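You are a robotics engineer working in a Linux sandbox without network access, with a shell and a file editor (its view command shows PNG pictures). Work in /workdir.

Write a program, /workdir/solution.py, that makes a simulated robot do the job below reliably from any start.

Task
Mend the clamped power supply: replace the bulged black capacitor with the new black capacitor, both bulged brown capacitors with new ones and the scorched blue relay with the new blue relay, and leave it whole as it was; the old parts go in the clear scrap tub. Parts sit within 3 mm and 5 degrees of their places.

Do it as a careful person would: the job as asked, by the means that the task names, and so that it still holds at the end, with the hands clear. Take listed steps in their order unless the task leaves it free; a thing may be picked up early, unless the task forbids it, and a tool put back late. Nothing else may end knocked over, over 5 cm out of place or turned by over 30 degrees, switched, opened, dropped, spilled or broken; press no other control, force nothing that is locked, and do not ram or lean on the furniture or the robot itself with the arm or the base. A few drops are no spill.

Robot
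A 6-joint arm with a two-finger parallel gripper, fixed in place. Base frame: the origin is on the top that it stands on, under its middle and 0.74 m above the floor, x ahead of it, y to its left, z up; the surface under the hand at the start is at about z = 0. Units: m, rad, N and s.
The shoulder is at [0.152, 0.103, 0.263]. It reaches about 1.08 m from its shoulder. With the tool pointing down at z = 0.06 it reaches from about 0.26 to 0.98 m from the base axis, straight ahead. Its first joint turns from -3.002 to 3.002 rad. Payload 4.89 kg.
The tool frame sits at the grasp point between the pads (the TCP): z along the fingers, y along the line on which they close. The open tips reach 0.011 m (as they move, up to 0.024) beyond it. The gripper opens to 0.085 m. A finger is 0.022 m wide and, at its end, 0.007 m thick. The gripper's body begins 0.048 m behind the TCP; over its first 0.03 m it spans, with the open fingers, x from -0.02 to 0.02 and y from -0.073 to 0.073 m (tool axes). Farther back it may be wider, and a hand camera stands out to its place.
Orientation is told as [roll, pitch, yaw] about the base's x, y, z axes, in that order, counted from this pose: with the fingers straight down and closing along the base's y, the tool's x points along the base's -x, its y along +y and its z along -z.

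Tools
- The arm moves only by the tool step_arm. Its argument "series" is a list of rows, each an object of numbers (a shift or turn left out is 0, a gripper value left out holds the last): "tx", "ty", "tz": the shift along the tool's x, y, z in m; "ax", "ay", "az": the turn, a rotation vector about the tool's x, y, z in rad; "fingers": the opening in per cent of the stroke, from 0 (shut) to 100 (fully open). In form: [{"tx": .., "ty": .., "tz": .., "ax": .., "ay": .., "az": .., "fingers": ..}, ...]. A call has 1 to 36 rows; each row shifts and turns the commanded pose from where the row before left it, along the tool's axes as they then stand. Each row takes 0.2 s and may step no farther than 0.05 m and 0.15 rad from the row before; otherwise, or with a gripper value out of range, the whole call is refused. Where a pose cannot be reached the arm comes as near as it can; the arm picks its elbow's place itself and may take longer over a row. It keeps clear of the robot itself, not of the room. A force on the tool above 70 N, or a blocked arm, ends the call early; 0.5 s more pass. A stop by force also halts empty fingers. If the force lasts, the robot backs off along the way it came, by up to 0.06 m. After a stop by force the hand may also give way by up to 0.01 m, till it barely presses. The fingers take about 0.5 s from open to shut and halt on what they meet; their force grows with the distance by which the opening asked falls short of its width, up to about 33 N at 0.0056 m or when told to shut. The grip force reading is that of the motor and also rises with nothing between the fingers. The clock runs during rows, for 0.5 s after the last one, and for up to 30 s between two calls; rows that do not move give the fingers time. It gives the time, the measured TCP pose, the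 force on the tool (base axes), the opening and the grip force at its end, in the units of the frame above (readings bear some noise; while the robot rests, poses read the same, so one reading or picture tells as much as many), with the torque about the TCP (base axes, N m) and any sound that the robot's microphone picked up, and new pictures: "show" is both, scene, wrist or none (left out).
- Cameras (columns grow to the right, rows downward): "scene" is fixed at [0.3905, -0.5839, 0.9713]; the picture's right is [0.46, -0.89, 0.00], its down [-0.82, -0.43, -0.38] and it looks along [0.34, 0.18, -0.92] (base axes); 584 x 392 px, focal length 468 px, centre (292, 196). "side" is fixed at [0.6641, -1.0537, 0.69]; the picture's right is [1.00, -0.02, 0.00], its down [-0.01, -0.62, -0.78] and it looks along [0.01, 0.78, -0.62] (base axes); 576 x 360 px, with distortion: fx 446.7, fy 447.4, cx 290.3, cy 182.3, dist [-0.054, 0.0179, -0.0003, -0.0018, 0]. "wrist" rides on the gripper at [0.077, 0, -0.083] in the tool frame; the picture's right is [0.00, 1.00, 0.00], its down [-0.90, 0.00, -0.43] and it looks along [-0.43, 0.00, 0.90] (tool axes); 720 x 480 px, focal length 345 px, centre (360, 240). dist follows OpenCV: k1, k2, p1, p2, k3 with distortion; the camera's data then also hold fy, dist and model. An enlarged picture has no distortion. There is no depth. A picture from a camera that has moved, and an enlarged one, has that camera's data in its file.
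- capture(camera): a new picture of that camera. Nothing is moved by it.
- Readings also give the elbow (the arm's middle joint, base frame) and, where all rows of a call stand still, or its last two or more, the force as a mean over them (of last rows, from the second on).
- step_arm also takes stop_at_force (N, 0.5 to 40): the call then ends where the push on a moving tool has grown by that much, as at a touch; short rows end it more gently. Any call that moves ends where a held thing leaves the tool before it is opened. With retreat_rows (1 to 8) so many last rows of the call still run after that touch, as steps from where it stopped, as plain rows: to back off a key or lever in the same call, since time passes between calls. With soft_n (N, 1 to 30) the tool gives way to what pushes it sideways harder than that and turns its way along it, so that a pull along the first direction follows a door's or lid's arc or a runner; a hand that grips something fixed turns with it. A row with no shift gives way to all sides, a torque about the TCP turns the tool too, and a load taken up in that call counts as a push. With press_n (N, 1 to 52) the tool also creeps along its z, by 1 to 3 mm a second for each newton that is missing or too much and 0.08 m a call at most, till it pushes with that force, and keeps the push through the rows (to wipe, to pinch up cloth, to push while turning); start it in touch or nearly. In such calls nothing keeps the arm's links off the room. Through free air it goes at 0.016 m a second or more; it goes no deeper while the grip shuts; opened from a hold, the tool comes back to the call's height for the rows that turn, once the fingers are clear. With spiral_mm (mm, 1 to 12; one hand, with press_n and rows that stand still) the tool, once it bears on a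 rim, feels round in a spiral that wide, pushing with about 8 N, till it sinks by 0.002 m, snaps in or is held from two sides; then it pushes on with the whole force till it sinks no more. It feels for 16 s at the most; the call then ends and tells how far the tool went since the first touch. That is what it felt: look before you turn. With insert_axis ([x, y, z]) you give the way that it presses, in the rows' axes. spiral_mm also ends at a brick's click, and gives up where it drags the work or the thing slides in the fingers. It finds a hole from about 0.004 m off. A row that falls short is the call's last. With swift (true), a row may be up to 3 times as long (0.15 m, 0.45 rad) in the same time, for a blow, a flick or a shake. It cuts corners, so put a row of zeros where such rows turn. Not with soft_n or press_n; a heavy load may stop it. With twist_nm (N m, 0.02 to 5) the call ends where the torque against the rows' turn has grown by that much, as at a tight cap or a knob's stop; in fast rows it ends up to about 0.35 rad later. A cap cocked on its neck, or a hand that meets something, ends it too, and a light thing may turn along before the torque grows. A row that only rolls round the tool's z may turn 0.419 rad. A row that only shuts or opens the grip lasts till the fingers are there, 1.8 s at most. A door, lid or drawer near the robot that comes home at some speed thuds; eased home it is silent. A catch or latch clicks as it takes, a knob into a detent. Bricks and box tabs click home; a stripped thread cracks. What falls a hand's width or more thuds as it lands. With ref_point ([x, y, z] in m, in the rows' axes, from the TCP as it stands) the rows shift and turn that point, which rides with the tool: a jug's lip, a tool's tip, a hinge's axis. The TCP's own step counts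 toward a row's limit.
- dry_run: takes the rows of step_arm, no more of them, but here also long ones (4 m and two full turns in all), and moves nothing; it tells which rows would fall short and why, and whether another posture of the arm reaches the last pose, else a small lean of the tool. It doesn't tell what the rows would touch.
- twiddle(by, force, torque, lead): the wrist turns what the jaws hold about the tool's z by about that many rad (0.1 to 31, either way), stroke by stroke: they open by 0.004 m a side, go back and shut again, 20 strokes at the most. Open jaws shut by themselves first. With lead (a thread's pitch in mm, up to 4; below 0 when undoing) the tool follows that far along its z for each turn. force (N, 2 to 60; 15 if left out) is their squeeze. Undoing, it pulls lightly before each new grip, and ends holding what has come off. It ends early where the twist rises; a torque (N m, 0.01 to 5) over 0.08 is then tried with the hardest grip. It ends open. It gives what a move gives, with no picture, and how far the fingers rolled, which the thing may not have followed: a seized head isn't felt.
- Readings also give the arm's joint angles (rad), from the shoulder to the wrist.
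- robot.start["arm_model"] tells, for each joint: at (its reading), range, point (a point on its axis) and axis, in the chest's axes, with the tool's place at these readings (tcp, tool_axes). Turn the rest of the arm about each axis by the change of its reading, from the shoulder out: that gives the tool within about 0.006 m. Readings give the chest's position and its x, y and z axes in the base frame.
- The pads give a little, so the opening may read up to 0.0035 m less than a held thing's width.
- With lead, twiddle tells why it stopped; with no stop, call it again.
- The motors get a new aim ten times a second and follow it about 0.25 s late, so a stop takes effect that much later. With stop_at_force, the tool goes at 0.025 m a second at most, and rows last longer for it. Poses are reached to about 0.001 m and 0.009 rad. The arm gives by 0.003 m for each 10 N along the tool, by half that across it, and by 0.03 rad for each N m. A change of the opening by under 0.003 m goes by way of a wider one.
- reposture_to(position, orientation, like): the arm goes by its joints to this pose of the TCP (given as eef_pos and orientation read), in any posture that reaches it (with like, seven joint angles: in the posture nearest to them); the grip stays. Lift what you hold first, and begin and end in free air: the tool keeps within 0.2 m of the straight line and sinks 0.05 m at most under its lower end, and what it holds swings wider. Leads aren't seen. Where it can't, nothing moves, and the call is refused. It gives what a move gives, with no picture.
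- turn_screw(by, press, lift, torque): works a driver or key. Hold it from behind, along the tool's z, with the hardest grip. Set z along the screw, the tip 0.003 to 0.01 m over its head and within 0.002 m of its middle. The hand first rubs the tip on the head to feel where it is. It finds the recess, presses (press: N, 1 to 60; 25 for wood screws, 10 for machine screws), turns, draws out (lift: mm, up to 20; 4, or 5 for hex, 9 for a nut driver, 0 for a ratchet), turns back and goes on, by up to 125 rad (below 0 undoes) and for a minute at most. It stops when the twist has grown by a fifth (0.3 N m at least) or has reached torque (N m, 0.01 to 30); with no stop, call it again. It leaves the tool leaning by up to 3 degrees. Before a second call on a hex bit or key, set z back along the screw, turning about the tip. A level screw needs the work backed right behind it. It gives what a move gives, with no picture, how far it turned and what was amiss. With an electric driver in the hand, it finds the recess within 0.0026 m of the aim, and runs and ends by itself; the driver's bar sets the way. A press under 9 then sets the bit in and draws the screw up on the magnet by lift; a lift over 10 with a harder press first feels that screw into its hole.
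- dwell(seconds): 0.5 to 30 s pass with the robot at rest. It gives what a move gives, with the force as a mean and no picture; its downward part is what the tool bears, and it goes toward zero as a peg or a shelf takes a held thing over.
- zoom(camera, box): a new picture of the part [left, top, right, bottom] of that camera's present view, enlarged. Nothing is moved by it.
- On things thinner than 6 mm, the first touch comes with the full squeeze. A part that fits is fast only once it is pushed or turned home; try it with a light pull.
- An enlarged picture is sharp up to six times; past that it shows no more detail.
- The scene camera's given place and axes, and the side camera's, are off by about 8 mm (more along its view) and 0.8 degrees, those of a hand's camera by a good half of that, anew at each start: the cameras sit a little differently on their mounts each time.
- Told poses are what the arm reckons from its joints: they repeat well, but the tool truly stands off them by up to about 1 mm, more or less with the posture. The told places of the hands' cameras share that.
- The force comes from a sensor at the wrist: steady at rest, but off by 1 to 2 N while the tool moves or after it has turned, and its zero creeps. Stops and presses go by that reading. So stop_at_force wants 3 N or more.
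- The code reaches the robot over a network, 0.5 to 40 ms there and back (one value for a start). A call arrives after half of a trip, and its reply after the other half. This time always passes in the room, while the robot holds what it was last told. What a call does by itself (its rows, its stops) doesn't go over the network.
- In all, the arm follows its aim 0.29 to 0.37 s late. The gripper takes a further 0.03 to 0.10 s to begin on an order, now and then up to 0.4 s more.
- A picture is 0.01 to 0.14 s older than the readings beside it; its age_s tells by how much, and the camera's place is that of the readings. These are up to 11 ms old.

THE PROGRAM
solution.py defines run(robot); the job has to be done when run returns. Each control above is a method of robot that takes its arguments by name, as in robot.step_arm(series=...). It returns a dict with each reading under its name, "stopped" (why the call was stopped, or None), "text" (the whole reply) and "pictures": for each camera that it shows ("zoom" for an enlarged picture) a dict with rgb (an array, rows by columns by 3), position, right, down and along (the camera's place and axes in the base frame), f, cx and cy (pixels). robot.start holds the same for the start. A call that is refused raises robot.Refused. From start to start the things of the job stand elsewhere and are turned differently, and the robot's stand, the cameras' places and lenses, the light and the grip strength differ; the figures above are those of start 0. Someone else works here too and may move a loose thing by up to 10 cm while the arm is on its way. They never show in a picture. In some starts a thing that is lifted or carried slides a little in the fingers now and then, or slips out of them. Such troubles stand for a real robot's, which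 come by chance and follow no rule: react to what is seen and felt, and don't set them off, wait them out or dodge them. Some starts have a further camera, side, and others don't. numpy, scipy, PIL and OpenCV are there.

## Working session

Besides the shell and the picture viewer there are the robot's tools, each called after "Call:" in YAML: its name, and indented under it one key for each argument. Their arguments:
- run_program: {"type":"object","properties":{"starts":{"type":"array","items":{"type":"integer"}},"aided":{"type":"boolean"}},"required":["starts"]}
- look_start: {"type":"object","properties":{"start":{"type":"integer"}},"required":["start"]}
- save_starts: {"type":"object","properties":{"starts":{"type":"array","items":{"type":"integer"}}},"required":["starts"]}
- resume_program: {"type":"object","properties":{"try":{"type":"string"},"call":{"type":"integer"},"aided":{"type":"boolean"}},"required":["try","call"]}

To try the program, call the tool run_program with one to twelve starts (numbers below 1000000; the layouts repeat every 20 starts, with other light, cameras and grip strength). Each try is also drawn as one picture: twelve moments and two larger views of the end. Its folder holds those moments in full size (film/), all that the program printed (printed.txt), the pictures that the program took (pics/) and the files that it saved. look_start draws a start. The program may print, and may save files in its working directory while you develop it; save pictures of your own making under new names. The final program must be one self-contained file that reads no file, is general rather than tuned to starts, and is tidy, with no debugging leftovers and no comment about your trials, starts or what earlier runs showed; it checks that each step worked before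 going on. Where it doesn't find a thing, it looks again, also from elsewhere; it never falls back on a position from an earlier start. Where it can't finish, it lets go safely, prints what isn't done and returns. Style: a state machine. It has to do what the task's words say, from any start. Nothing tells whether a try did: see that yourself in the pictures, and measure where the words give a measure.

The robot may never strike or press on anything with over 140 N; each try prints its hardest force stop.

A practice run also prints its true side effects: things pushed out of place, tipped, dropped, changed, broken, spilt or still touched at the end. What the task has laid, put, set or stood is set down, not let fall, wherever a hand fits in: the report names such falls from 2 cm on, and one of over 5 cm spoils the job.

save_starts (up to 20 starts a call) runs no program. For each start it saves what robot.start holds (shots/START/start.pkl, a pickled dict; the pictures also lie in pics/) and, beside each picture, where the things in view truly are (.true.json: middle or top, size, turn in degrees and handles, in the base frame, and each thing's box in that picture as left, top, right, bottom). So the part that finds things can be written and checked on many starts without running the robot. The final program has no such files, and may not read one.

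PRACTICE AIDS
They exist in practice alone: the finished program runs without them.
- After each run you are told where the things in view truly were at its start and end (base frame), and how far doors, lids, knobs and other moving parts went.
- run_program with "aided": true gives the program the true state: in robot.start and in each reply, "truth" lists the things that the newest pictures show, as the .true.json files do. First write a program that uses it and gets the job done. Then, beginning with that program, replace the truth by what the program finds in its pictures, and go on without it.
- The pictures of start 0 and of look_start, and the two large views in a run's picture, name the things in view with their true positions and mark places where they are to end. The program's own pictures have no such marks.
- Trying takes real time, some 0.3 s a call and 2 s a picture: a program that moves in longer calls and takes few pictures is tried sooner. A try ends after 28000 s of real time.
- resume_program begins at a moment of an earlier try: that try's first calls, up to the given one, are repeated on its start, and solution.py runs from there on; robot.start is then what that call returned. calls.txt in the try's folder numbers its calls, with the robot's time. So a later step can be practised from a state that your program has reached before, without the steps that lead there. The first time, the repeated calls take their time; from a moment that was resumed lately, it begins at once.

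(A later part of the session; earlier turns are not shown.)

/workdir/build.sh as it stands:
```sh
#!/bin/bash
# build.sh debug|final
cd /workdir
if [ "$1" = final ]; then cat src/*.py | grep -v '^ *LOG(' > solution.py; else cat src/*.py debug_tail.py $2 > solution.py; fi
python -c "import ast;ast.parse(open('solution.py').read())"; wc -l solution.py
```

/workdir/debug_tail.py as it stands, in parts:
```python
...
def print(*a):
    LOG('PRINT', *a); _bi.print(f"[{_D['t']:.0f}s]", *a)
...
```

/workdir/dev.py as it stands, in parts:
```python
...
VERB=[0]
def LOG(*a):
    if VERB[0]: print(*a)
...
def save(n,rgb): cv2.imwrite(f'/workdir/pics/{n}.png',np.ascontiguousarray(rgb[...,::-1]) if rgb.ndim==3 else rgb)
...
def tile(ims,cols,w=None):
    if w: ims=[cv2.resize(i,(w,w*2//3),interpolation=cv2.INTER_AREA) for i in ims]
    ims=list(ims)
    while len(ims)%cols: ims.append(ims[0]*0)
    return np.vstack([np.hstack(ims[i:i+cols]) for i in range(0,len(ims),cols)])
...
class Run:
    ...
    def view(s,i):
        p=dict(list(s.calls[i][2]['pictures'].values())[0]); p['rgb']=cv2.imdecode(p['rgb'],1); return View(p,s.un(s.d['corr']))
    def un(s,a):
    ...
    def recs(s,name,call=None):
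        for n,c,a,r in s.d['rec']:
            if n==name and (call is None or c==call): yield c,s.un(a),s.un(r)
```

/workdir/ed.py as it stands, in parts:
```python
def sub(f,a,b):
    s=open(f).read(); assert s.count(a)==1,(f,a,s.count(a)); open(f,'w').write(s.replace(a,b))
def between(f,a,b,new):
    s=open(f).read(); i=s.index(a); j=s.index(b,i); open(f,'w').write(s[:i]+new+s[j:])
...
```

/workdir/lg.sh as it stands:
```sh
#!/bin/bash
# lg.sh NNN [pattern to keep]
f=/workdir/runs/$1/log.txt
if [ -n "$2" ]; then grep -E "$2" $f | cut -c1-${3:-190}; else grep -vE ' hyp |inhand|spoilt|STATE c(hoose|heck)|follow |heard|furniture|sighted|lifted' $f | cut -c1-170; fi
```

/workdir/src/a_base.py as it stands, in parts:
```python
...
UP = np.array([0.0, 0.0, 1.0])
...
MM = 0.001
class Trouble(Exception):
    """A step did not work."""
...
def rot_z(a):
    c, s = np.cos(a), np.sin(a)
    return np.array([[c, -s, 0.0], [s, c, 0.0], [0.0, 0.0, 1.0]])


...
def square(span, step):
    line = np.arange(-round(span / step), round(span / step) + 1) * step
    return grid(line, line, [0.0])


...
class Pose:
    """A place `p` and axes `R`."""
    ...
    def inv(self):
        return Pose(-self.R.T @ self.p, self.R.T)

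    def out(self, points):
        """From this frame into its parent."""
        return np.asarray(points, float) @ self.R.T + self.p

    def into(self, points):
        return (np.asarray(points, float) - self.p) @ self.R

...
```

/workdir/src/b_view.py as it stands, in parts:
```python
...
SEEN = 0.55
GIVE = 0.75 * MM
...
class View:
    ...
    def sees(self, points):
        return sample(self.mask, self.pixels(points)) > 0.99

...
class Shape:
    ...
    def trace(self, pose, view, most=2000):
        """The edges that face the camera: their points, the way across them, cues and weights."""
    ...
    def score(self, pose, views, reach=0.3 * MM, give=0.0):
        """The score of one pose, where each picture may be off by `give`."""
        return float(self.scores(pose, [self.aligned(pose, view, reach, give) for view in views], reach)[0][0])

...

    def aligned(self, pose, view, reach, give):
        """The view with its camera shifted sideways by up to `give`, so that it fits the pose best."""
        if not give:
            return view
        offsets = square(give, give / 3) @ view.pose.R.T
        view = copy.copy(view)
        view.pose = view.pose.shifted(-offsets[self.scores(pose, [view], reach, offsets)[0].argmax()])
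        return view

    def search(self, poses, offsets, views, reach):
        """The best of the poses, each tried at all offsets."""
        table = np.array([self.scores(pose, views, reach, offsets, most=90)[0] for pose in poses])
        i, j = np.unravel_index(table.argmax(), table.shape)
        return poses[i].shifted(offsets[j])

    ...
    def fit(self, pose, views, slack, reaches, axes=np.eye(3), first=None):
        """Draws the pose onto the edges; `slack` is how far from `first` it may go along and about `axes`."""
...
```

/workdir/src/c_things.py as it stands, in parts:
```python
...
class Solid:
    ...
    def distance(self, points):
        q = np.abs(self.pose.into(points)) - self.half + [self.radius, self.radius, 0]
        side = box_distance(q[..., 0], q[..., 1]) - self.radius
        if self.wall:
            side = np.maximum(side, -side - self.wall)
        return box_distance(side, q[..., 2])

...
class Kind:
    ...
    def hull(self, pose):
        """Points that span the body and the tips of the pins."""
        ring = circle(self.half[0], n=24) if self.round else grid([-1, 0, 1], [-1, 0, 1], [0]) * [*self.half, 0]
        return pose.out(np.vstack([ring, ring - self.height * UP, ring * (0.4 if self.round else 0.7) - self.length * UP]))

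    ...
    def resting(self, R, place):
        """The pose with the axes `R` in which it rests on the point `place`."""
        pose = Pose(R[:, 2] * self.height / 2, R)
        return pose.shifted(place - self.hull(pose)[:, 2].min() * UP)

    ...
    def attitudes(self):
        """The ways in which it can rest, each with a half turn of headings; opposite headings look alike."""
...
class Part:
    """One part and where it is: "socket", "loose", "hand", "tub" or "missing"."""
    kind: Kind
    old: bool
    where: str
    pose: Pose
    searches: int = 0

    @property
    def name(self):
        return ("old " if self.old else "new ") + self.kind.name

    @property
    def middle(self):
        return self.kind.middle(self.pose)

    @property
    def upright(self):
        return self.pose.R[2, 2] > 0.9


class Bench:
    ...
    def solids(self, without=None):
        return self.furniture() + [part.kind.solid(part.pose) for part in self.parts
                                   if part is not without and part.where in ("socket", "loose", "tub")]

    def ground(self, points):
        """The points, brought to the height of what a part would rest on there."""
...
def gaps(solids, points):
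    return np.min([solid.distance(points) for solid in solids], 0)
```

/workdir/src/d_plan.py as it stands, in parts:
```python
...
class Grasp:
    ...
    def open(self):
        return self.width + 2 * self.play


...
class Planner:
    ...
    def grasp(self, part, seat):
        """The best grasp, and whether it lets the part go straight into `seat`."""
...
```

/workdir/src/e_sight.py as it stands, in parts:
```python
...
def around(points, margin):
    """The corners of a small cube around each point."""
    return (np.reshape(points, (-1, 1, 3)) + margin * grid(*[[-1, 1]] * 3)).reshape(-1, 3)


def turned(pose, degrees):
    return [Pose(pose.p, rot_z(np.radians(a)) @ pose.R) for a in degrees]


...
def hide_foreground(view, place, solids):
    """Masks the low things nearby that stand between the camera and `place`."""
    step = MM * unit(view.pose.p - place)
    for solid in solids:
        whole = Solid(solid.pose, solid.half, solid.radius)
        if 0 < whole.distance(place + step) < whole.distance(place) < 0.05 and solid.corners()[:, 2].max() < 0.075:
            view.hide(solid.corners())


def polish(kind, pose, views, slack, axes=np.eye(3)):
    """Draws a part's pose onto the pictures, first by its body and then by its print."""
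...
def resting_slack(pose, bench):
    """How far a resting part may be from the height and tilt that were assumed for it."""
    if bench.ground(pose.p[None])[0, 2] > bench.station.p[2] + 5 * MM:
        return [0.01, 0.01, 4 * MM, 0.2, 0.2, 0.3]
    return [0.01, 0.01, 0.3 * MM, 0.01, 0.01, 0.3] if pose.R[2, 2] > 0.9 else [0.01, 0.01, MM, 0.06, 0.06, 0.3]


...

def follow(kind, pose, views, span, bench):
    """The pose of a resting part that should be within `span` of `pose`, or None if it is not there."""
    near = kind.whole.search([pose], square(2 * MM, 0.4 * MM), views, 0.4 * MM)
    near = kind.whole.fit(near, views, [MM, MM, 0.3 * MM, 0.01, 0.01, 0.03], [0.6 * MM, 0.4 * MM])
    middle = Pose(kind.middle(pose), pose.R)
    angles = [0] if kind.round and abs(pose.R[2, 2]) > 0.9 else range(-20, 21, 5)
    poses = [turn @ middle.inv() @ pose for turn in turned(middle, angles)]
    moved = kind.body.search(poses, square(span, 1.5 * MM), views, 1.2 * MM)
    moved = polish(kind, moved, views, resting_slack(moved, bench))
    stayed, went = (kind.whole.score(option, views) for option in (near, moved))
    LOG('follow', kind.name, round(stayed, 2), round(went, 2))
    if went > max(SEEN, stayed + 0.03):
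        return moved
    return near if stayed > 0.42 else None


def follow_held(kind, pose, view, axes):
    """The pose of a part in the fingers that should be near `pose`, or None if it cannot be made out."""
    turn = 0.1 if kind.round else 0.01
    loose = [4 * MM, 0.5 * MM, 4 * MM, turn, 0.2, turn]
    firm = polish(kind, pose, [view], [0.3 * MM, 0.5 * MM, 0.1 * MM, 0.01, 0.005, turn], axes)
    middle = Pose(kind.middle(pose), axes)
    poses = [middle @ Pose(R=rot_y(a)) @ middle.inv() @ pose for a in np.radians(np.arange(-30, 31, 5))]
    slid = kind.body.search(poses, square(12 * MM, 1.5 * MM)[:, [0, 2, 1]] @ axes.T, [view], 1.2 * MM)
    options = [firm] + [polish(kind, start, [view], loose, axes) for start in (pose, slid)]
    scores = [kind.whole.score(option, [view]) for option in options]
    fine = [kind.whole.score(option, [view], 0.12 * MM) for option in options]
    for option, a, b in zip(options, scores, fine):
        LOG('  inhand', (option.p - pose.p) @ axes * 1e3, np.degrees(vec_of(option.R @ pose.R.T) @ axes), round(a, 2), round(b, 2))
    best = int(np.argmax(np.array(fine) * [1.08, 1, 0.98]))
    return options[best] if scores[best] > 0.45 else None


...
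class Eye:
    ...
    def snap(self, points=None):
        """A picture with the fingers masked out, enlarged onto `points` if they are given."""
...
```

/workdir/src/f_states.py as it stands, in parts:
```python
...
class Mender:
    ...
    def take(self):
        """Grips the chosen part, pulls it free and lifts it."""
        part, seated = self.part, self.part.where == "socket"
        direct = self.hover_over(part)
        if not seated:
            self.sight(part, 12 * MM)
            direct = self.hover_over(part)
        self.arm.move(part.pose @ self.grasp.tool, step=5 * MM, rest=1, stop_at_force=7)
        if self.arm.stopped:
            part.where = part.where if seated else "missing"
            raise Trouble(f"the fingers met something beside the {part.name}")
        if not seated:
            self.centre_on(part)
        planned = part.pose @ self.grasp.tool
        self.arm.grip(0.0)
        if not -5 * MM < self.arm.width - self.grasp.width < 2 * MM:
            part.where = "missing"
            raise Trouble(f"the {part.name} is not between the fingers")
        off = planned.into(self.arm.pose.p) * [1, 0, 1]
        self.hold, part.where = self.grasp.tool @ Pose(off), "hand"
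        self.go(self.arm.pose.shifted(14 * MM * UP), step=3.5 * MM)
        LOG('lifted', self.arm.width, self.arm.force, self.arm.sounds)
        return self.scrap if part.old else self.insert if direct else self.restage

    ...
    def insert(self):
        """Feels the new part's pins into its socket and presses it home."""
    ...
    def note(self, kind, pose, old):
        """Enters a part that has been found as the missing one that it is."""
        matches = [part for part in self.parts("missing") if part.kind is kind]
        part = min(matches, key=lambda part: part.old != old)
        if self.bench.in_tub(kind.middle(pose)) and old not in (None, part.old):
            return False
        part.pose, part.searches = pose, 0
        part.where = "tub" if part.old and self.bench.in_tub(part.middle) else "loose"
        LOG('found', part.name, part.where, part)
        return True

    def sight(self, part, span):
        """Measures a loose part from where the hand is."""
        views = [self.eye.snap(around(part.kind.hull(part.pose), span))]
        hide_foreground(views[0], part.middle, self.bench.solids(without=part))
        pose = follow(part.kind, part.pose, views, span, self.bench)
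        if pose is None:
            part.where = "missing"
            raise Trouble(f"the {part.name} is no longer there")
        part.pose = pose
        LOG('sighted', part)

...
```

View /workdir/pics/a.png

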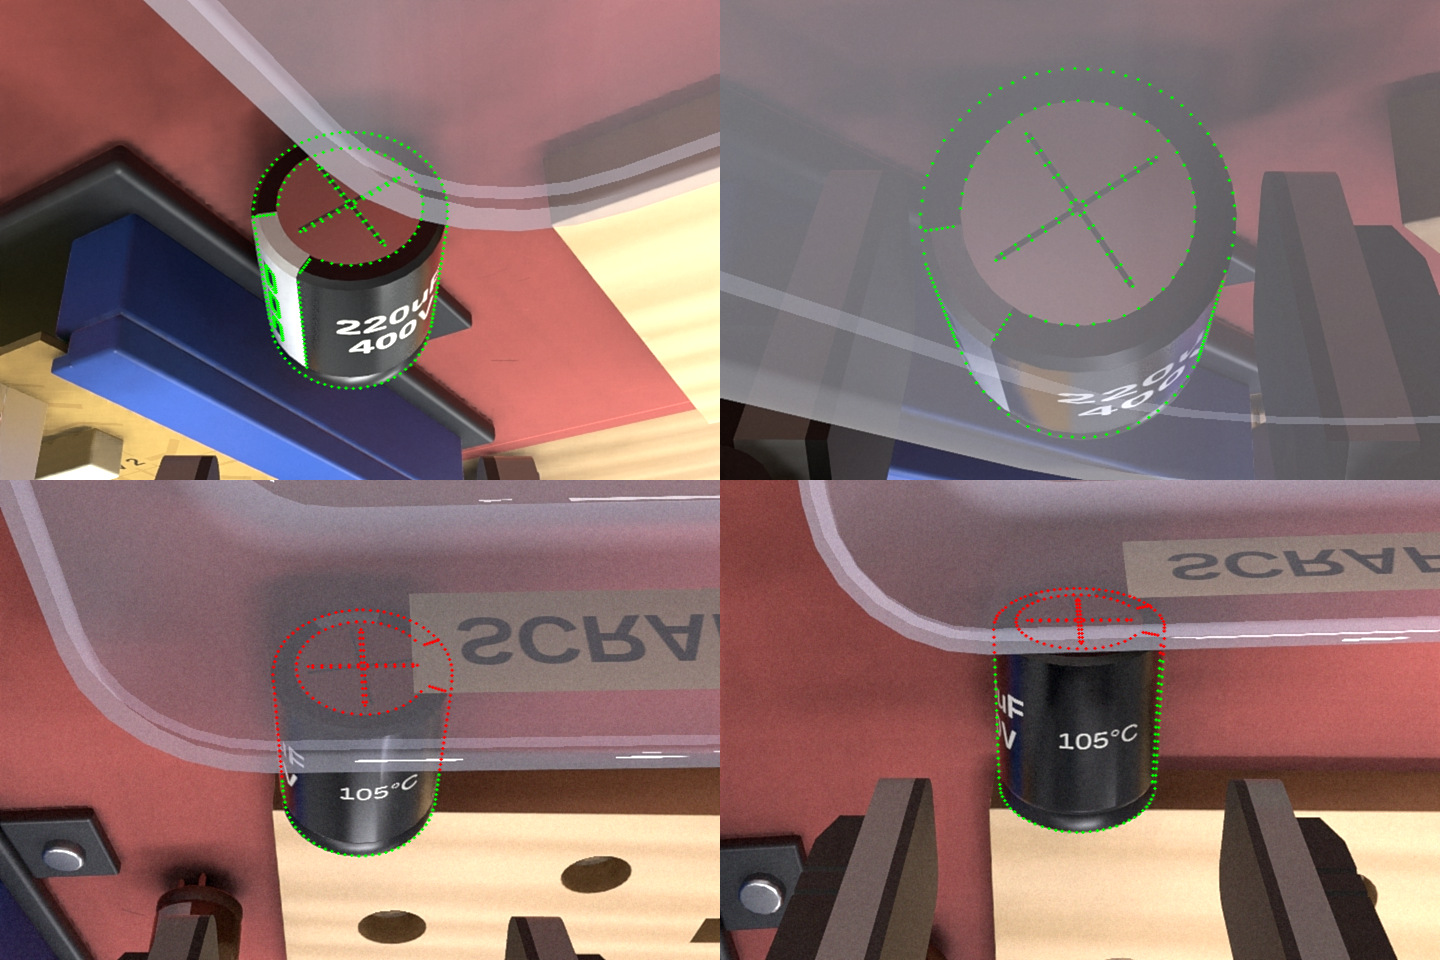

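```bash
cd /workdir && cat > /tmp/e.py <<'E'
import sys; sys.path.insert(0,'/workdir')
from ed import *
sub(B,'''    def aligned(self, pose, view, reach, give):''','''    def shown(self, pose, view):
        """The share of the edges facing the camera that nothing hides."""
        points, _, _, weight = self.trace(pose, view)
        return float(weight @ view.sees(points) / (weight.sum() + 1e-9))

    def aligned(self, pose, view, reach, give):''')
sub(Ee,"whole.distance(place) < 0.05 and","whole.distance(place) < 0.15 and")
between(Ee,'def follow(kind, pose, views, span, bench):','def follow_held(','''def follow(kind, pose, view, span, bench):
    """The pose of a resting part that should be within `span` of `pose`, or None if it is seen to be gone."""
    near = kind.whole.search([pose], square(2 * MM, 0.4 * MM), [view], 0.4 * MM)
    near = kind.whole.fit(near, [view], [MM, MM, 0.3 * MM, 0.01, 0.01, 0.03], [0.6 * MM, 0.4 * MM])
    middle = Pose(kind.middle(pose), pose.R)
    angles = [0] if kind.round and abs(pose.R[2, 2]) > 0.9 else range(-20, 21, 5)
    poses = [turn @ middle.inv() @ pose for turn in turned(middle, angles)]
    moved = kind.body.search(poses, square(span, 1.5 * MM), [view], 1.2 * MM)
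    moved = polish(kind, moved, [view], resting_slack(moved, bench))
    stayed, went = (kind.whole.score(option, [view]) for option in (near, moved))
    shown = kind.whole.shown(pose, view)
    LOG('follow', kind.name, round(stayed, 2), round(went, 2), round(shown, 2))
    if went > max(SEEN, stayed + 0.03):
        return moved
    if shown > 0.25 and stayed < 0.7 * min(shown, 0.6):
        return None
    return near if shown > 0.6 else pose


''')
sub(F,'''        views = [self.eye.snap(around(part.kind.hull(part.pose), span))]
        hide_foreground(views[0], part.middle, self.bench.solids(without=part))
        pose = follow(part.kind, part.pose, views, span, self.bench)
        if pose is None:
            part.where = "missing"
            raise Trouble(f"the {part.name} is no longer there")
        part.pose = pose
''','''        view = self.eye.snap(around(part.kind.hull(part.pose), span))
        hide_foreground(view, part.middle, self.bench.solids(without=part))
        pose = follow(part.kind, part.pose, view, span, self.bench)
        if pose is None and not part.confirmed:
            part.where = "missing"
            raise Trouble(f"the {part.name} is not seen where it was")
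        part.pose = pose or part.pose
''')
sub(F,'''        part.pose, part.searches = pose, 0
''','''        part.confirmed = part.pose is not None and np.linalg.norm(kind.middle(pose) - part.middle) < 3 * MM
        part.pose, part.searches = pose, 0
''')
sub(F,'''        self.hold, part.where = self.grasp.tool @ Pose(off), "hand"
''','''        self.hold, part.where, part.confirmed = self.grasp.tool @ Pose(off), "hand", False
''')
sub(C,'''    """One part and where it is: "socket", "loose", "hand", "tub" or "missing"."""
''','''    """One part and where it is: "socket", "loose", "hand", "tub" or "missing".

    It is `confirmed` once a second search has found it at the same place.
    """
''')
sub(C,'''    searches: int = 0
''','''    searches: int = 0
    confirmed: bool = False
''')
E
python /tmp/e.py && cat ed.py && ./build.sh debug && cat > t19.py <<'E'
from dev import *
VERB[0]=1
for run in sys.argv[1:]:
    R=Run(run)
    for n,(c,a,r) in enumerate(R.recs('follow')):
        if n>int(7): break
        k,p,vs,span,b=a
        v=vs[0] if isinstance(vs,list) else vs
        me=[q for q in b.parts if q.pose and np.linalg.norm(q.pose.p-p.p)<1e-6]
        hide_foreground(v,k.middle(p),b.solids(without=me[0] if me else None))
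        q=follow(k,p,v,span,b); print(run,c,q and np.round((q.p-p.p)*1e3,1))
E
python t19.py 012_start7 012_start14 012_start10 | paste - -
```

```text
def sub(f,a,b):
    s=open(f).read(); assert s.count(a)==1,(f,a,s.count(a)); open(f,'w').write(s.replace(a,b))
def between(f,a,b,new):
    s=open(f).read(); i=s.index(a); j=s.index(b,i); open(f,'w').write(s[:i]+new+s[j:])
A,B,C,D,Ee,F=['/workdir/src/'+x for x in('a_base.py','b_view.py','c_things.py','d_plan.py','e_sight.py','f_states.py')]
1761 solution.py
follow black capacitor 0.65 0.29 0.72	012_start7 65 [0.4 0.3 0. ]
follow black capacitor 0.0 0.0 0.0	012_start7 68 [0. 0. 0.]
follow black capacitor 0.67 0.38 0.71	012_start7 91 [-0.4  0.1  0. ]
follow black capacitor 0.0 0.0 0.0	012_start7 94 [0. 0. 0.]
follow black capacitor 0.67 0.42 0.76	012_start7 118 [ 0.1  0.2 -0. ]
follow black capacitor 0.0 0.0 0.0	012_start7 121 [0. 0. 0.]
follow black capacitor 0.67 0.21 0.75	012_start7 144 [ 0.1 -0.  -0. ]
follow black capacitor 0.0 0.0 0.0	012_start7 147 [0. 0. 0.]
follow black capacitor 0.16 0.15 0.15	012_start14 64 [0. 0. 0.]
follow black capacitor 0.16 0.2 0.14	012_start14 87 [0. 0. 0.]
follow black capacitor 0.16 0.16 0.15	012_start14 110 [0. 0. 0.]
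follow black capacitor 0.16 0.18 0.14	012_start14 133 [0. 0. 0.]
follow black capacitor 0.17 0.14 0.14	012_start14 156 [0. 0. 0.]
follow black capacitor 0.17 0.19 0.14	012_start14 179 [0. 0. 0.]
follow black capacitor 0.16 0.2 0.14	012_start14 202 [0. 0. 0.]
follow black capacitor 0.16 0.18 0.14	012_start14 225 [0. 0. 0.]
follow black capacitor 0.95 0.94 1.0	012_start10 65 [ 0.5 -0.2  0. ]
follow black capacitor 0.95 0.95 1.0	012_start10 68 [-0.6 -0.   0. ]
follow brown capacitor 0.57 0.59 1.0	012_start10 93 [-0.3 -0.6 -0. ]
follow brown capacitor 0.5 0.68 1.0	012_start10 96 [-0.4  0.1  0.1]
follow brown capacitor 0.29 0.95 1.0	012_start10 107 [ 1.4 -4.9  0. ]
follow brown capacitor 0.96 0.96 1.0	012_start10 110 [-0.3  0.2  0. ]
follow brown capacitor 0.83 0.84 1.0	012_start10 135 [ 0.7 -0.2 -0. ]
follow brown capacitor 0.7 0.62 1.0	012_start10 138 [ 0.8 -0.3  0.1]
```

Call:
run_program:
  starts: [7,14,15,18]
  aided: true

```text
start 7: the program ran to its end; ended at 467 s after 248 calls; force stops 0; side effects: none; picture: runs/013_start7/film.png
truly, at the start (base frame, m): new black capacitor middle [0.709, -0.335, 0.015], turned -78.0 degrees; new brown capacitor middle [0.793, -0.196, 0.018], turned 120.0 degrees; new brown capacitor middle [0.795, -0.554, 0.018], turned 28.0 degrees; new blue relay middle [0.586, -0.406, 0.015], turned -4.0 degrees; bulged black capacitor middle [0.525, -0.239, 0.045], turned -45.0 degrees; bulged brown capacitor middle [0.593, -0.315, 0.042], turned -45.0 degrees; bulged brown capacitor middle [0.616, -0.338, 0.042], turned -45.0 degrees; scorched blue relay middle [0.557, -0.285, 0.04], turned -45.0 degrees; tub top [0.849, -0.346, 0.004], turned -45.0 degrees; white spacer middle [0.377, -0.123, 0.02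], turned -45.0 degrees; white spacer middle [0.35, -0.095, 0.02], turned -45.0 degrees; wing nut middle [0.404, -0.086, 0.023], turned -45.0 degrees
truly, at the end (base frame, m): new black capacitor middle [0.525, -0.239, 0.045], turned -45.0 degrees; new brown capacitor middle [0.593, -0.315, 0.042], turned -45.0 degrees; new brown capacitor middle [0.616, -0.338, 0.042], turned -45.0 degrees; new blue relay middle [0.557, -0.285, 0.04], turned -45.0 degrees; bulged black capacitor middle [0.886, -0.37, 0.025], turned -55.0 degrees; bulged brown capacitor middle [0.859, -0.344, 0.022], turned -45.0 degrees; bulged brown capacitor middle [0.847, -0.382, 0.022], turned -146.0 degrees; scorched blue relay middle [0.838, -0.314, 0.019], turned -45.0 degrees; tub top [0.849, -0.346, 0.004], turned -45.0 degrees; new parts block middle [0.746, -0.449, 0.007], turned -45.0 degrees; wing nut middle [0.404, -0.086, 0.023], turned -45.0 degrees; black knob middle [0.436, -0.054, 0.022], turned -45.0 degrees; clear scrap tub middle [0.849, -0.346, 0.023], turned -45.0 degrees; brass thumb nut middle [0.368, -0.049, 0.021], turned -45.0 degrees; white spacer middle [0.322, -0.067, 0.02], turned -45.0 degrees; black knob middle [0.4, -0.018, 0.022], turned -45.0 degrees
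[275s] insert: the new brown capacitor slipped out
[466s] The power supply is mended.
robot s 466.5 calls 248 pics 74 cpu 52 real 506

start 14: the program ran to its end; ended at 342 s after 186 calls; force stops 0; side effects: none; picture: runs/013_start14/film.png
truly, at the start (base frame, m): new black capacitor middle [0.727, -0.338, 0.015], turned -50.0 degrees; new brown capacitor middle [0.646, -0.355, 0.018], turned -114.0 degrees; new brown capacitor middle [0.607, -0.498, 0.018], turned -142.0 degrees; new blue relay middle [0.82, -0.496, 0.015], turned 59.0 degrees; bulged black capacitor middle [0.489, -0.203, 0.045], turned -45.0 degrees; bulged brown capacitor middle [0.557, -0.28, 0.042], turned -45.0 degrees; bulged brown capacitor middle [0.581, -0.303, 0.042], turned -45.0 degrees; scorched blue relay middle [0.521, -0.249, 0.04], turned -45.0 degrees; tub top [0.817, -0.308, 0.004], turned -47.0 degrees; black heat sink middle [0.465, 0.045, 0.026], turned -45.0 degrees; orange blade fuse middle [0.424, 0.022, 0.017], turned -45.0 degrees; black knob middle [0.401, -0.019, 0.022], turned -45.0 degrees; blue filter capacitor middle [0.428, 0.081, 0.026], turned -45.0 degrees; black knob middle [0.364, 0.018, 0.022], turned -45.0 degrees; wing nut middle [0.369, -0.051, 0.023], turned -45.0 degrees; red tone card middle [0.368, 0.077, 0.025], turned -45.0 degrees
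truly, at the end (base frame, m): new black capacitor middle [0.489, -0.203, 0.045], turned -45.0 degrees; new brown capacitor middle [0.557, -0.28, 0.042], turned -45.0 degrees; new brown capacitor middle [0.581, -0.303, 0.042], turned -45.0 degrees; new blue relay middle [0.521, -0.249, 0.04], turned -45.0 degrees; bulged black capacitor middle [0.849, -0.337, 0.025], turned -48.0 degrees; bulged brown capacitor middle [0.828, -0.306, 0.022], turned -47.0 degrees; bulged brown capacitor middle [0.813, -0.344, 0.022], turned -137.0 degrees; scorched blue relay middle [0.808, -0.275, 0.019], turned -48.0 degrees; tub top [0.818, -0.308, 0.004], turned -47.0 degrees; new parts block middle [0.71, -0.424, 0.007], turned -50.0 degrees; white spacer middle [0.342, -0.087, 0.02], turned -45.0 degrees; wing nut middle [0.369, -0.051, 0.023], turned -45.0 degrees; white spacer middle [0.314, -0.06, 0.02], turned -45.0 degrees; black knob middle [0.401, -0.019, 0.022], turned -45.0 degrees; clear scrap tub middle [0.818, -0.308, 0.023], turned -47.0 degrees; brass thumb nut middle [0.332, -0.014, 0.021], turned -45.0 degrees
[342s] The power supply is mended.
robot s 342.1 calls 186 pics 56 cpu 37 real 357

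start 15: the program ran to its end; ended at 888 s after 547 calls; force stops 0; side effects: none; picture: runs/013_start15/film.png
truly, at the start (base frame, m): new black capacitor middle [0.492, -0.217, 0.015], turned 55.0 degrees; new brown capacitor middle [0.598, -0.467, 0.018], turned 143.0 degrees; new brown capacitor middle [0.832, -0.589, 0.018], turned 32.0 degrees; new blue relay middle [0.663, -0.49, 0.015], turned -57.0 degrees; bulged black capacitor middle [0.56, -0.274, 0.045], turned -45.0 degrees; bulged brown capacitor middle [0.628, -0.35, 0.042], turned -45.0 degrees; bulged brown capacitor middle [0.651, -0.374, 0.042], turned -45.0 degrees; scorched blue relay middle [0.592, -0.32, 0.04], turned -45.0 degrees; tub top [0.884, -0.381, 0.004], turned -45.0 degrees
truly, at the end (base frame, m): new black capacitor middle [0.56, -0.274, 0.045], turned -45.0 degrees; new brown capacitor middle [0.63, -0.436, 0.011], turned 24.0 degrees; new brown capacitor middle [0.628, -0.351, 0.042], turned -45.0 degrees; new blue relay middle [0.592, -0.32, 0.04], turned -45.0 degrees; bulged black capacitor middle [0.896, -0.381, 0.025], turned -45.0 degrees; bulged brown capacitor middle [0.88, -0.414, 0.022], turned -135.0 degrees; bulged brown capacitor middle [0.651, -0.374, 0.042], turned -45.0 degrees; scorched blue relay middle [0.87, -0.347, 0.019], turned -45.0 degrees; tub top [0.884, -0.382, 0.004], turned -45.0 degrees; new parts block middle [0.782, -0.484, 0.007], turned -45.0 degrees; black knob middle [0.472, -0.09, 0.022], turned -45.0 degrees; clear scrap tub middle [0.884, -0.382, 0.023], turned -45.0 degrees; black knob middle [0.435, -0.053, 0.022], turned -45.0 degrees; black heat sink middle [0.535, -0.026, 0.026], turned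 -45.0 degrees; small parts block middle [0.435, -0.053, 0.01], turned -45.0 degrees; white spacer middle [0.33, -0.075, 0.02], turned -45.0 degrees
[222s] insert: the new brown capacitor slipped out
[888s] Not done: the old brown capacitor of C8 is not in the tub; C8 has no new brown capacitor.
robot s 888.0 calls 547 pics 236 cpu 87 real 970

start 18: the program ran to its end; ended at 380 s after 201 calls; force stops 0; side effects: none; picture: runs/013_start18/film.png
truly, at the start (base frame, m): new black capacitor middle [0.447, -0.267, 0.015], turned 145.0 degrees; new brown capacitor middle [0.528, -0.448, 0.018], turned 19.0 degrees; new brown capacitor middle [0.767, -0.507, 0.018], turned 52.0 degrees; new blue relay middle [0.626, -0.5, 0.015], turned -11.0 degrees; bulged black capacitor middle [0.489, -0.203, 0.045], turned -45.0 degrees; bulged brown capacitor middle [0.557, -0.28, 0.042], turned -45.0 degrees; bulged brown capacitor middle [0.581, -0.303, 0.042], turned -45.0 degrees; scorched blue relay middle [0.521, -0.249, 0.04], turned -45.0 degrees; tub top [0.813, -0.311, 0.004], turned -45.0 degrees; wing nut middle [0.369, -0.051, 0.023], turned -45.0 degrees; black knob middle [0.401, -0.019, 0.022], turned -45.0 degrees; white spacer middle [0.342, -0.087, 0.02], turned -45.0 degrees; orange blade fuse middle [0.424, 0.022, 0.017], turned -45.0 degrees; black heat sink middle [0.465, 0.045, 0.026], turned -45.0 degrees; white spacer middle [0.314, -0.06, 0.02], turned -45.0 degrees; brass thumb nut middle [0.332, -0.014, 0.021], turned -45.0 degrees
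truly, at the end (base frame, m): new black capacitor middle [0.489, -0.203, 0.045], turned -45.0 degrees; new brown capacitor middle [0.557, -0.28, 0.042], turned -45.0 degrees; new brown capacitor middle [0.58, -0.303, 0.042], turned -45.0 degrees; new blue relay middle [0.521, -0.249, 0.04], turned -45.0 degrees; bulged black capacitor middle [0.85, -0.333, 0.025], turned -45.0 degrees; bulged brown capacitor middle [0.825, -0.309, 0.022], turned -45.0 degrees; bulged brown capacitor middle [0.812, -0.347, 0.022], turned -135.0 degrees; scorched blue relay middle [0.804, -0.278, 0.019], turned -45.0 degrees; tub top [0.813, -0.311, 0.004], turned -45.0 degrees; new parts block middle [0.711, -0.413, 0.007], turned -45.0 degrees; white spacer middle [0.342, -0.087, 0.02], turned -45.0 degrees; wing nut middle [0.369, -0.051, 0.023], turned -45.0 degrees; black knob middle [0.401, -0.019, 0.022], turned -45.0 degrees; clear scrap tub middle [0.813, -0.311, 0.023], turned -45.0 degrees; brass thumb nut middle [0.332, -0.014, 0.021], turned -45.0 degrees; black knob middle [0.364, 0.018, 0.022], turned -45.0 degrees
[380s] The power supply is mended.
robot s 380.4 calls 201 pics 58 cpu 36 real 422
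```

```bash
cd /workdir && ./lg.sh 013_start15 | sed -n '18,75p' | cut -c1-220; echo; ./lg.sh 013_start7 'PRINT|found|grasp|held|set down|press|eased|heard|stopped|verify' 200 | sed -n '5,60p'
```

```text
[133s c64 p28] grasp 30 6 25 False [ -4.26 -19.66  -7.69]
[140s c67 p29] centre [0. 0. 0.]
[144s c70 p29] STATE restage new black capacitor
[150s c72 p30] held [ -10.1 -130.6   55.2] ax[-0.009, 0.016, 1.0] yaw-2.1 TRUE new  d[-0.6  0.8  0.9] dyaw0.1 tilt1
[154s c75 p30] set down [ 0.05 -0.24  0.54] [ 0.1 -0.1  0.7] True
[157s c77 p30] STATE take new black capacitor
[157s c77 p30] grasp 30 6 0 True [ 0.    0.   -6.62]
[162s c79 p31] grasp 30 6 0 True [ 0.   -0.   -6.62]
[166s c82 p32] centre [-0.16  0.08  0.02]
[170s c85 p32] STATE insert new black capacitor
[173s c87 p33] held [-56.3   9.   91.9] ax[0.004, 0.0, 1.0] yaw0.9 TRUE new  d[-0.   0.4  0.6] dyaw0.1 tilt1
[173s c87 p33] socket [0.22 0.24 0.  ] 0.95 54.96017588295921
[179s c90 p33] set down [0.2  0.27 0.55] [ 0.8 -0.2  0.2] True
[181s c91 p33] stopped stopped in row 3: it sank and bears again, or is held from two sides; the commanded pose is now the measured one
[184s c94 p34] verify C1 [-0.08  0.11  1.07] [ 0.1  -0.12 -0.09] 0.88
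[184s c94 p34] STATE take old brown capacitor
[184s c94 p34] grasp 22 6 0 False [ 0.    0.   -0.87]
[192s c98 p34] STATE scrap old brown capacitor
[196s c100 p35] tub 0.71 1.4
[202s c102 p35] set down [ 0.51  0.04 -0.47] [-0.5 -0.8  0.5] True
[205s c105 p36] tub 0.72 1.3
[205s c105 p36] STATE take new brown capacitor
[205s c105 p36] grasp 22 6 0 True [-0.   -0.   -0.87]
[210s c107 p37] grasp 22 6 0 True [-0.   -0.   -0.87]
[215s c110 p38] centre [-0.04 -0.04  0.02]
[218s c113 p38] STATE insert new brown capacitor
[222s c114 p38] stopped stopped in row 16: the held thing left the tool; the commanded pose is now the measured one
[222s c114 p38] PRINT insert: the new brown capacitor slipped out
[222s c114 p38] STATE recover new brown capacitor
[224s c116 p38] STATE survey new brown capacitor
[242s c128 p44] places [[170.0, -68.0], [360.0, -16.0], [104.0, -46.0]]
[258s c136 p48] STATE survey new brown capacitor
[277s c148 p54] places [[168.0, -68.0], [360.0, -16.0], [104.0, -46.0]]
[282s c152 p56] STATE comb new brown capacitor
[492s c296 p128] STATE survey new brown capacitor
[510s c308 p134] places [[168.0, -68.0], [358.0, -16.0], [110.0, -48.0]]
[526s c316 p138] STATE survey new brown capacitor
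[554s c329 p144] places [[168.0, -68.0], [360.0, -14.0], [104.0, -46.0]]
[570s c337 p148] STATE comb new brown capacitor
[783s c481 p220] STATE take new brown capacitor
[783s c481 p220] grasp 22 6 15 False [-2.4   2.4  -1.32]
[792s c483 p221] grasp 22 6 15 False [-2.4   2.4  -1.32]
[797s c486 p222] centre [-0.09  0.03  0.01]
[800s c489 p222] STATE restage new brown capacitor
[804s c491 p223] held [  20.  -131.8   51.4] ax[-0.015, 0.006, 1.0] yaw0.4 TRUE new  d[-0.1  0.6  0.2] dyaw-0.4 tilt0
[809s c494 p223] set down [ 0.52 -0.11  0.28] [0.  0.9 0.6] True
[812s c496 p223] STATE take new brown capacitor
[812s c496 p223] grasp 22 6 0 True [ 0.   -0.   -0.87]
[815s c498 p224] grasp 22 6 0 True [ 0.    0.   -0.87]
[820s c501 p225] centre [-0.07 -0.08  0.02]
[822s c503 p225] STATE insert new brown capacitor
[825s c505 p226] held [47.7  4.7 90.5] ax[0.0, -0.002, 1.0] yaw-0.1 TRUE new  d[-0.2  0.1  0.2] dyaw0.1 tilt0
[825s c505 p226] socket [ 0.45 -0.03  0.  ] 0.96 68.90837298499463
[831s c508 p226] set down [0.09 0.15 0.06] [ 0.3  0.5 -0.1] True
[834s c509 p226] stopped stopped in row 3: it sank and bears again, or is held from two sides; the commanded pose is now the measured one
[837s c512 p227] verify C7 [ 0.08 -0.08  0.89] [-0.   -0.21 -0.03] 0.87
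[837s c512 p227] STATE take old blue relay
[837s c512 p227] grasp 16 6 0 False [ 0.   -0.    5.54]

[104s c52 p25] grasp 30 6 0 False [-0.    0.   -6.62]
[116s c56 p25] heard ['heard: pop']
[116s c56 p25] lifted 0.03 [-0.8 -0.1 -0.5] heard: pop
[125s c60 p26] set down [ 0.41 -0.3  -0.34] [-0.3  0.5  0.5] True
[128s c63 p27] grasp 30 2 35 False [-10.44 -15.03   2.39]
[135s c65 p28] grasp 30 2 35 False [-10.43 -15.03   2.39]
[149s c73 p30] held [  19.3 -129.8   53.8] ax[0.002, -0.003, 1.0] yaw-0.0 TRUE new  d[-0.8 -0.2  0.9] dyaw0.1 tilt0
[153s c76 p30] set down [ 0.38 -0.38  1.24] [0.5 0.1 0.7] True
[156s c78 p30] grasp 30 6 0 True [ 0.    0.   -6.62]
[162s c80 p31] grasp 30 6 0 True [-0.   -0.   -6.62]
[172s c88 p33] held [-54.3   9.9  92.5] ax[-0.008, -0.011, 1.0] yaw-0.1 TRUE new  d[-0.5  0.8  0.6] dyaw0.1 tilt1
[178s c91 p33] set down [ 0.26 -0.2   0.01] [ 0.1  0.1 -1.1] True
[182s c92 p33] heard ['heard: snap']
[182s c92 p33] stopped stopped in row 3: it sank and bears again, or is held from two sides; the commanded pose is now the measured one
[182s c92 p33] press [ 0.16 -0.    0.71] [ 0.4 -0.1  1.2] heard: snap True
[184s c95 p34] verify C1 [-0.04  0.07  1.17] [ 0.16  0.16 -0.21] 0.89
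[184s c95 p34] grasp 22 6 0 False [-0.    0.   -0.87]
[192s c99 p34] heard ['heard: pop']
[192s c99 p34] lifted 0.0221 [-0.3 -0.2  0.1] heard: pop
[201s c103 p35] set down [-0.08 -0.56 -0.06] [0.6 0.  0.9] True
[204s c106 p36] grasp 22 6 0 True [-0.   -0.   -0.87]
[211s c108 p37] grasp 22 6 0 True [-0.01 -0.   -0.87]
[225s c116 p39] held [47.   4.5 90.6] ax[-0.006, 0.007, 1.0] yaw1.7 TRUE new  d[-0.4  0.6  0.7] dyaw0.9 tilt0
[231s c119 p39] set down [ 0.04  0.01 -0.21] [0.9 0.4 1.2] True
[234s c120 p39] heard ['heard: snap']
[234s c120 p39] stopped stopped in row 3: it sank and bears again, or is held from two sides; the commanded pose is now the measured one
[234s c120 p39] press [ 0.24 -0.29  0.09] [0.1 1.6 0.6] heard: snap True
[237s c123 p40] verify C7 [-0.27 -0.13  0.88] [ 0.07 -0.   -0.01] 0.85
[237s c123 p40] grasp 22 6 0 False [-0.    0.   -0.87]
[244s c127 p40] heard ['heard: pop']
[244s c127 p40] lifted 0.0221 [ 0.8  0.3 -0.3] heard: pop
[254s c131 p41] set down [-0.54 -0.44  2.5 ] [-0.8  1.  -0.1] True
[258s c134 p42] grasp 22 6 15 True [-3.4   0.   -1.32]
[264s c136 p43] grasp 22 6 15 True [-3.4   0.   -1.32]
[275s c143 p44] stopped stopped in row 14: the held thing left the tool; the commanded pose is now the measured one
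[275s c143 p44] PRINT insert: the new brown capacitor slipped out
[311s c165 p54] found new brown capacitor loose [269.2 -59.9  10.6] ax[-0.787, 0.617, 0.011] yaw141.8 TRUE new  d[ 0.1  0.3 -0.4] dyaw90.0 tilt90
[311s c165 p54] grasp 22 2 0 False [-19.74  -3.95 -14.78]
[320s c167 p55] grasp 22 2 0 False [-19.74  -3.95 -14.79]
[334s c175 p57] held [  19.3 -129.5   42. ] ax[-1.0, -0.005, 0.003] yaw-179.8 TRUE new  d[-0.5  0.9  0.1] dyaw91.4 tilt90
[339s c178 p57] set down [-0.06 -0.24  0.17] [1.1 0.4 0.6] True
[342s c180 p57] grasp 22 6 45 False [-16.09  -2.96   1.35]
[354s c182 p58] grasp 22 6 45 False [-16.1   -2.96   1.34]
[378s c190 p60] held [  21.3 -129.3   51.8] ax[-0.044, -0.01, 0.999] yaw-0.7 TRUE new  d[-0.9  0.7  0.9] dyaw0.5 tilt3
[383s c193 p60] set down [ 0.39 -0.32  1.52] [-0.3  0.4  0.4] True
[386s c195 p60] grasp 22 6 0 True [-0.   -0.   -0.87]
[392s c197 p61] grasp 22 6 0 True [-0.   -0.   -0.87]
[402s c204 p63] held [80.7  4.9 91. ] ax[-0.001, 0.002, 1.0] yaw-1.1 TRUE new  d[-0.3  0.   0.1] dyaw0.0 tilt0
[408s c207 p63] set down [-0.   -0.08 -0.13] [ 0.2  0.8 -1.8] True
[411s c208 p63] heard ['heard: snap']
[411s c208 p63] stopped stopped in row 3: it sank and bears again, or is held from two sides; the commanded pose is now the measured one
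[411s c208 p63] press [ 0.1  -0.28 -0.33] [0.4 0.2 0.5] heard: snap True
[413s c211 p64] verify C8 [-0.52  0.1   0.71] [-0.07 -0.14 -0.08] 0.89
[413s c211 p64] grasp 16 6 0 False [-0.   -0.    5.54]
[421s c215 p64] heard ['heard: pop']
[421s c215 p64] lifted 0.0161 [ 0.1  0.1 -0.9] heard: pop
```

```bash
cd /workdir && ./lg.sh 013_start15 'hyp' | awk '$2=="c136"||$2=="c132"||$2=="c134"' | head -20; cat > t18.py <<'E'
from dev import *
R=Run('013_start15')
ims=[]
for i in list(range(116,137)):
    if R.calls[i][2]['pictures']: ims.append(R.view(i).rgb); print(i,end=' ')
save('a',tile(ims,4,480))
for c,a,r in R.recs('recognise'):
    if 128<c<160: print(c,np.round(a[4].station.into(a[1])*1e3),r and (r[0].name,np.round(a[4].station.into(r[0].middle(r[1]))*1e3),np.round(r[1].R[:,2],2),r[0].whole.score(r[1],a[0],give=GIVE)))
B=R.un(R.d['bench']); print(B.station.into([0.63,-0.436,0.011])*1e3)
print([(p.name,p.where,p.pose and np.round(B.station.into(p.middle)*1e3)) for p in list(R.recs('recognise',132))[0][1][4].parts])
E
python t18.py
```

```text
[247s c132 p46] hyp brown capacitor [0. 0. 1.] -61 0.17
[247s c132 p46] hyp brown capacitor [-0.  0. -1.] -11 0.25
[247s c132 p46] hyp brown capacitor [-1.  0.  0.] 7 0.43
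[247s c132 p46] hyp brown capacitor [-1.  0.  0.] 1 0.4
[258s c136 p48] hyp brown capacitor [-0.  0. -1.] -37 0.24
[258s c136 p48] hyp brown capacitor [-1.  0.  0.] 6 0.41
[258s c136 p48] hyp brown capacitor [-1.  0.  0.] -33 0.34
117 119 121 123 125 127 129 131 133 135 132 [104. -46.   0.] ('brown capacitor', array([106., -54.,  11.]), array([-0.41,  0.91,  0.01]), 0.42598179816624043)
136 [106. -54.  -0.] ('brown capacitor', array([106., -54.,  11.]), array([-0.4 ,  0.92,  0.01]), 0.4100003576024616)
152 [104. -46.   0.] None
156 [ 95. -10.  30.] None
[109.2191 -55.4797  11.2577]
[('old black capacitor', 'tub', array([258., 171.,  27.])), ('new black capacitor', 'socket', array([-55.,  10.,  48.])), ('old brown capacitor', 'tub', array([270., 136.,  25.])), ('new brown capacitor', 'loose', array([360., -21.,  21.])), ('old brown capacitor', 'socket', array([80.,  4., 45.])), ('new brown capacitor', 'missing', array([ 77., -48.,  82.])), ('old blue relay', 'socket', array([ 0.,  0., 42.])), ('new blue relay', 'loose', array([170., -70.,  17.]))]
```

View /workdir/pics/a.png

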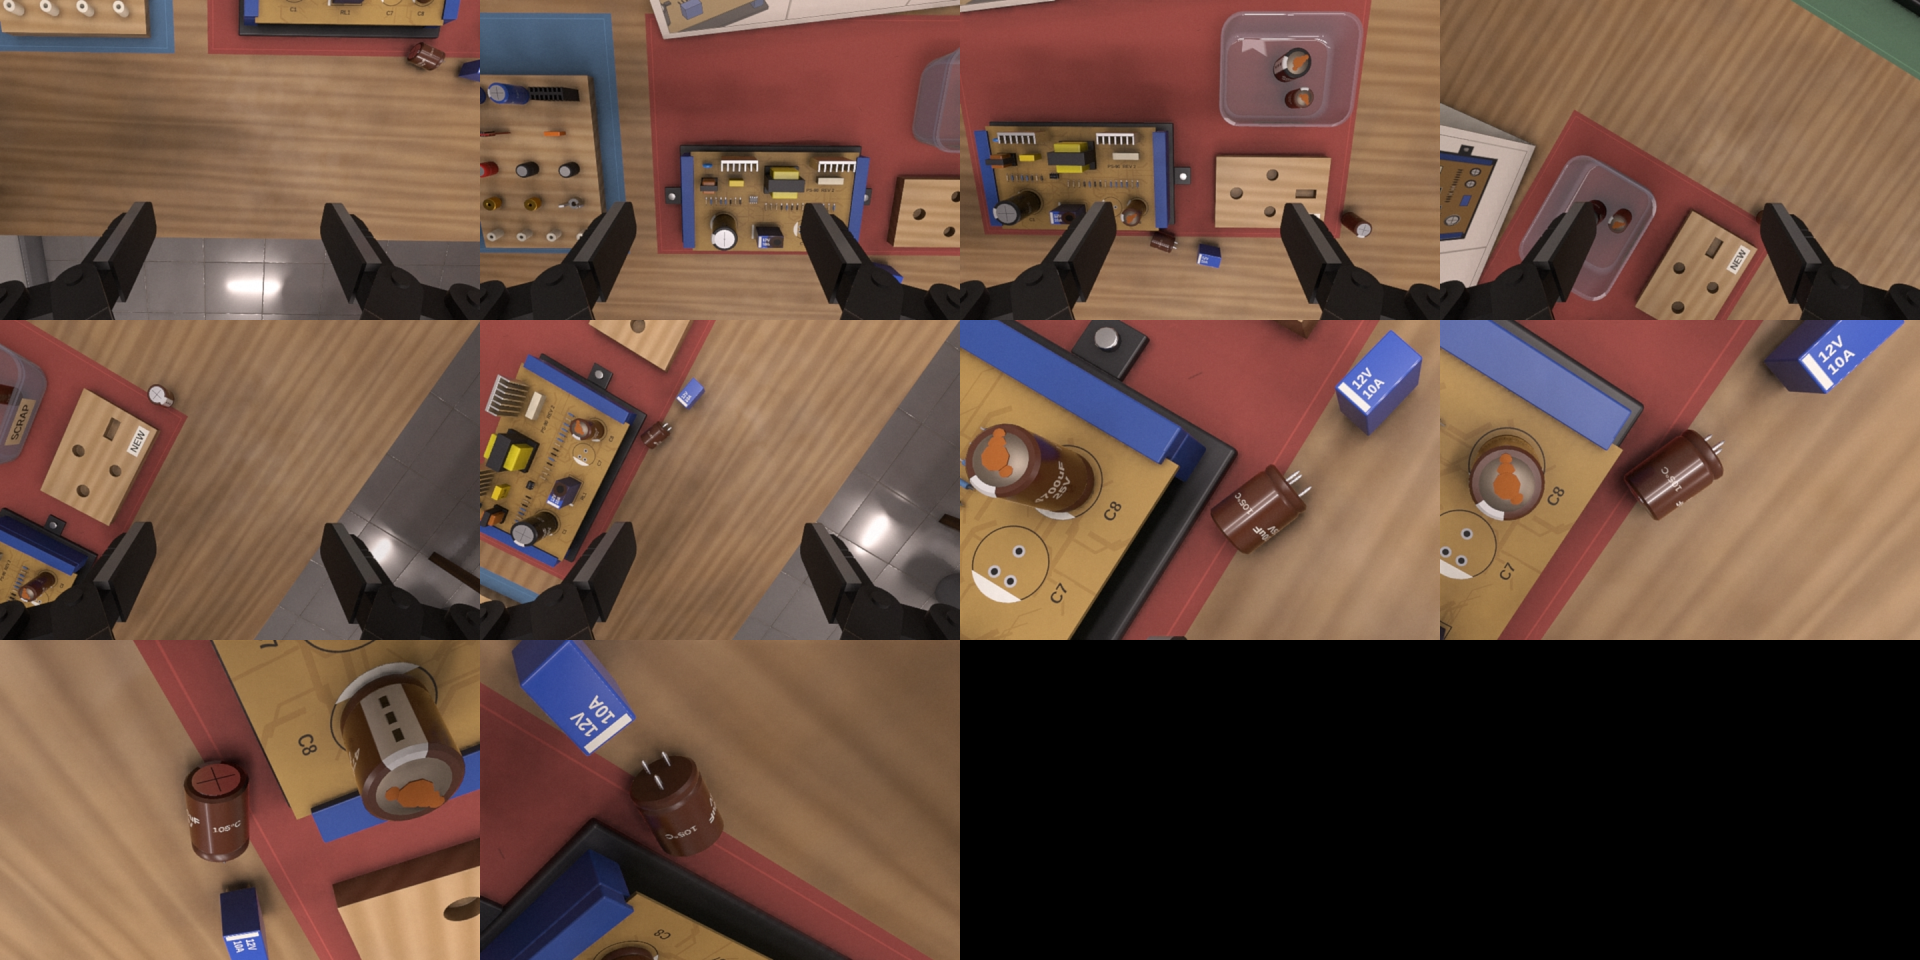

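```bash
cd /workdir && cat > t20.py <<'E'
# all hypotheses of all recorded recognise calls, labelled by the truth
from dev import *
import os
def hyps(views, place, span, kinds, bench):
    spots = bench.ground(place + square(span, 2 * MM))
    spots = spots[gaps(bench.solids(), spots + 12 * MM * UP) > 5 * MM]
    for kind in kinds if len(spots) else []:
        for R, headings in kind.attitudes():
            poses = [kind.resting(rot_z(heading) @ R, place) for heading in headings]
            pose = kind.body.search(poses, spots - place, views, 1.5 * MM)
            c=kind.body.score(pose, views, 1.5 * MM)
            if c < 0.25: continue
            yield kind.name, polish(kind, pose, views, resting_slack(pose, bench)), c
for run in sys.argv[1:]:
    R=Run(run); out=[]; seen=[]
    for c,a,r in R.recs('recognise'):
        key=(tuple(np.round(a[1]*100)),len(a[0]))
        if seen.count(key)>=1: continue
        seen.append(key)
        T={}
        for v in R.calls[max(0,c-8):c]:
            for t in v[2].get('truth') or []:
                if 'centre' in t and t['name'].split()[-1] in('capacitor','relay'): T[(t['name'],tuple(t['centre']))]=t
        out.append((c,[(k,p.p,p.R,s) for k,p,s in hyps(*a)],list(T.values())))
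    pickle.dump(out,open(f'/tmp/hyp_{run}.pkl','wb')); print(run,len(out),flush=True)
E
(python t20.py 013_start15 013_start7 013_start14 013_start18 012_start3 010_start39 > /tmp/a.txt 2>&1 &  python t20.py 012_start7 012_start10 011_start10 012_start14 011_start7 > /tmp/b.txt 2>&1; wait); cat /tmp/a.txt /tmp/b.txt
```

```text
013_start15 45
013_start7 7
013_start14 5
013_start18 5
012_start3 5
Traceback (most recent call last):
  File "/workdir/t20.py", line 24, in <module>
    out.append((c,[(k,p.p,p.R,s) for k,p,s in hyps(*a)],list(T.values())))
                                              ~~~~^^^^
TypeError: hyps() takes 5 positional arguments but 6 were given
012_start7 41
012_start10 5
Traceback (most recent call last):
  File "/workdir/t20.py", line 24, in <module>
    out.append((c,[(k,p.p,p.R,s) for k,p,s in hyps(*a)],list(T.values())))
                                              ~~~~^^^^
TypeError: hyps() takes 5 positional arguments but 6 were given
```

```bash
cd /workdir && sed -i 's/for k,p,s in hyps(\*a)/for k,p,s in hyps(*a[:5])/' t20.py && python - <<'E'
from dev import *
R=Run('011_start10'); c,a,r=next(R.recs('recognise')); print([type(x).__name__ for x in a])
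E
(python t20.py 010_start39 011_start14 012_start14 > /tmp/a.txt 2>&1 &  python t20.py 011_start10 011_start7 > /tmp/b.txt 2>&1; wait); tail -3 /tmp/a.txt /tmp/b.txt
```

```text
['list', 'ndarray', 'float', 'list', 'Bench', 'float']tail: option used in invalid context -- 3
```

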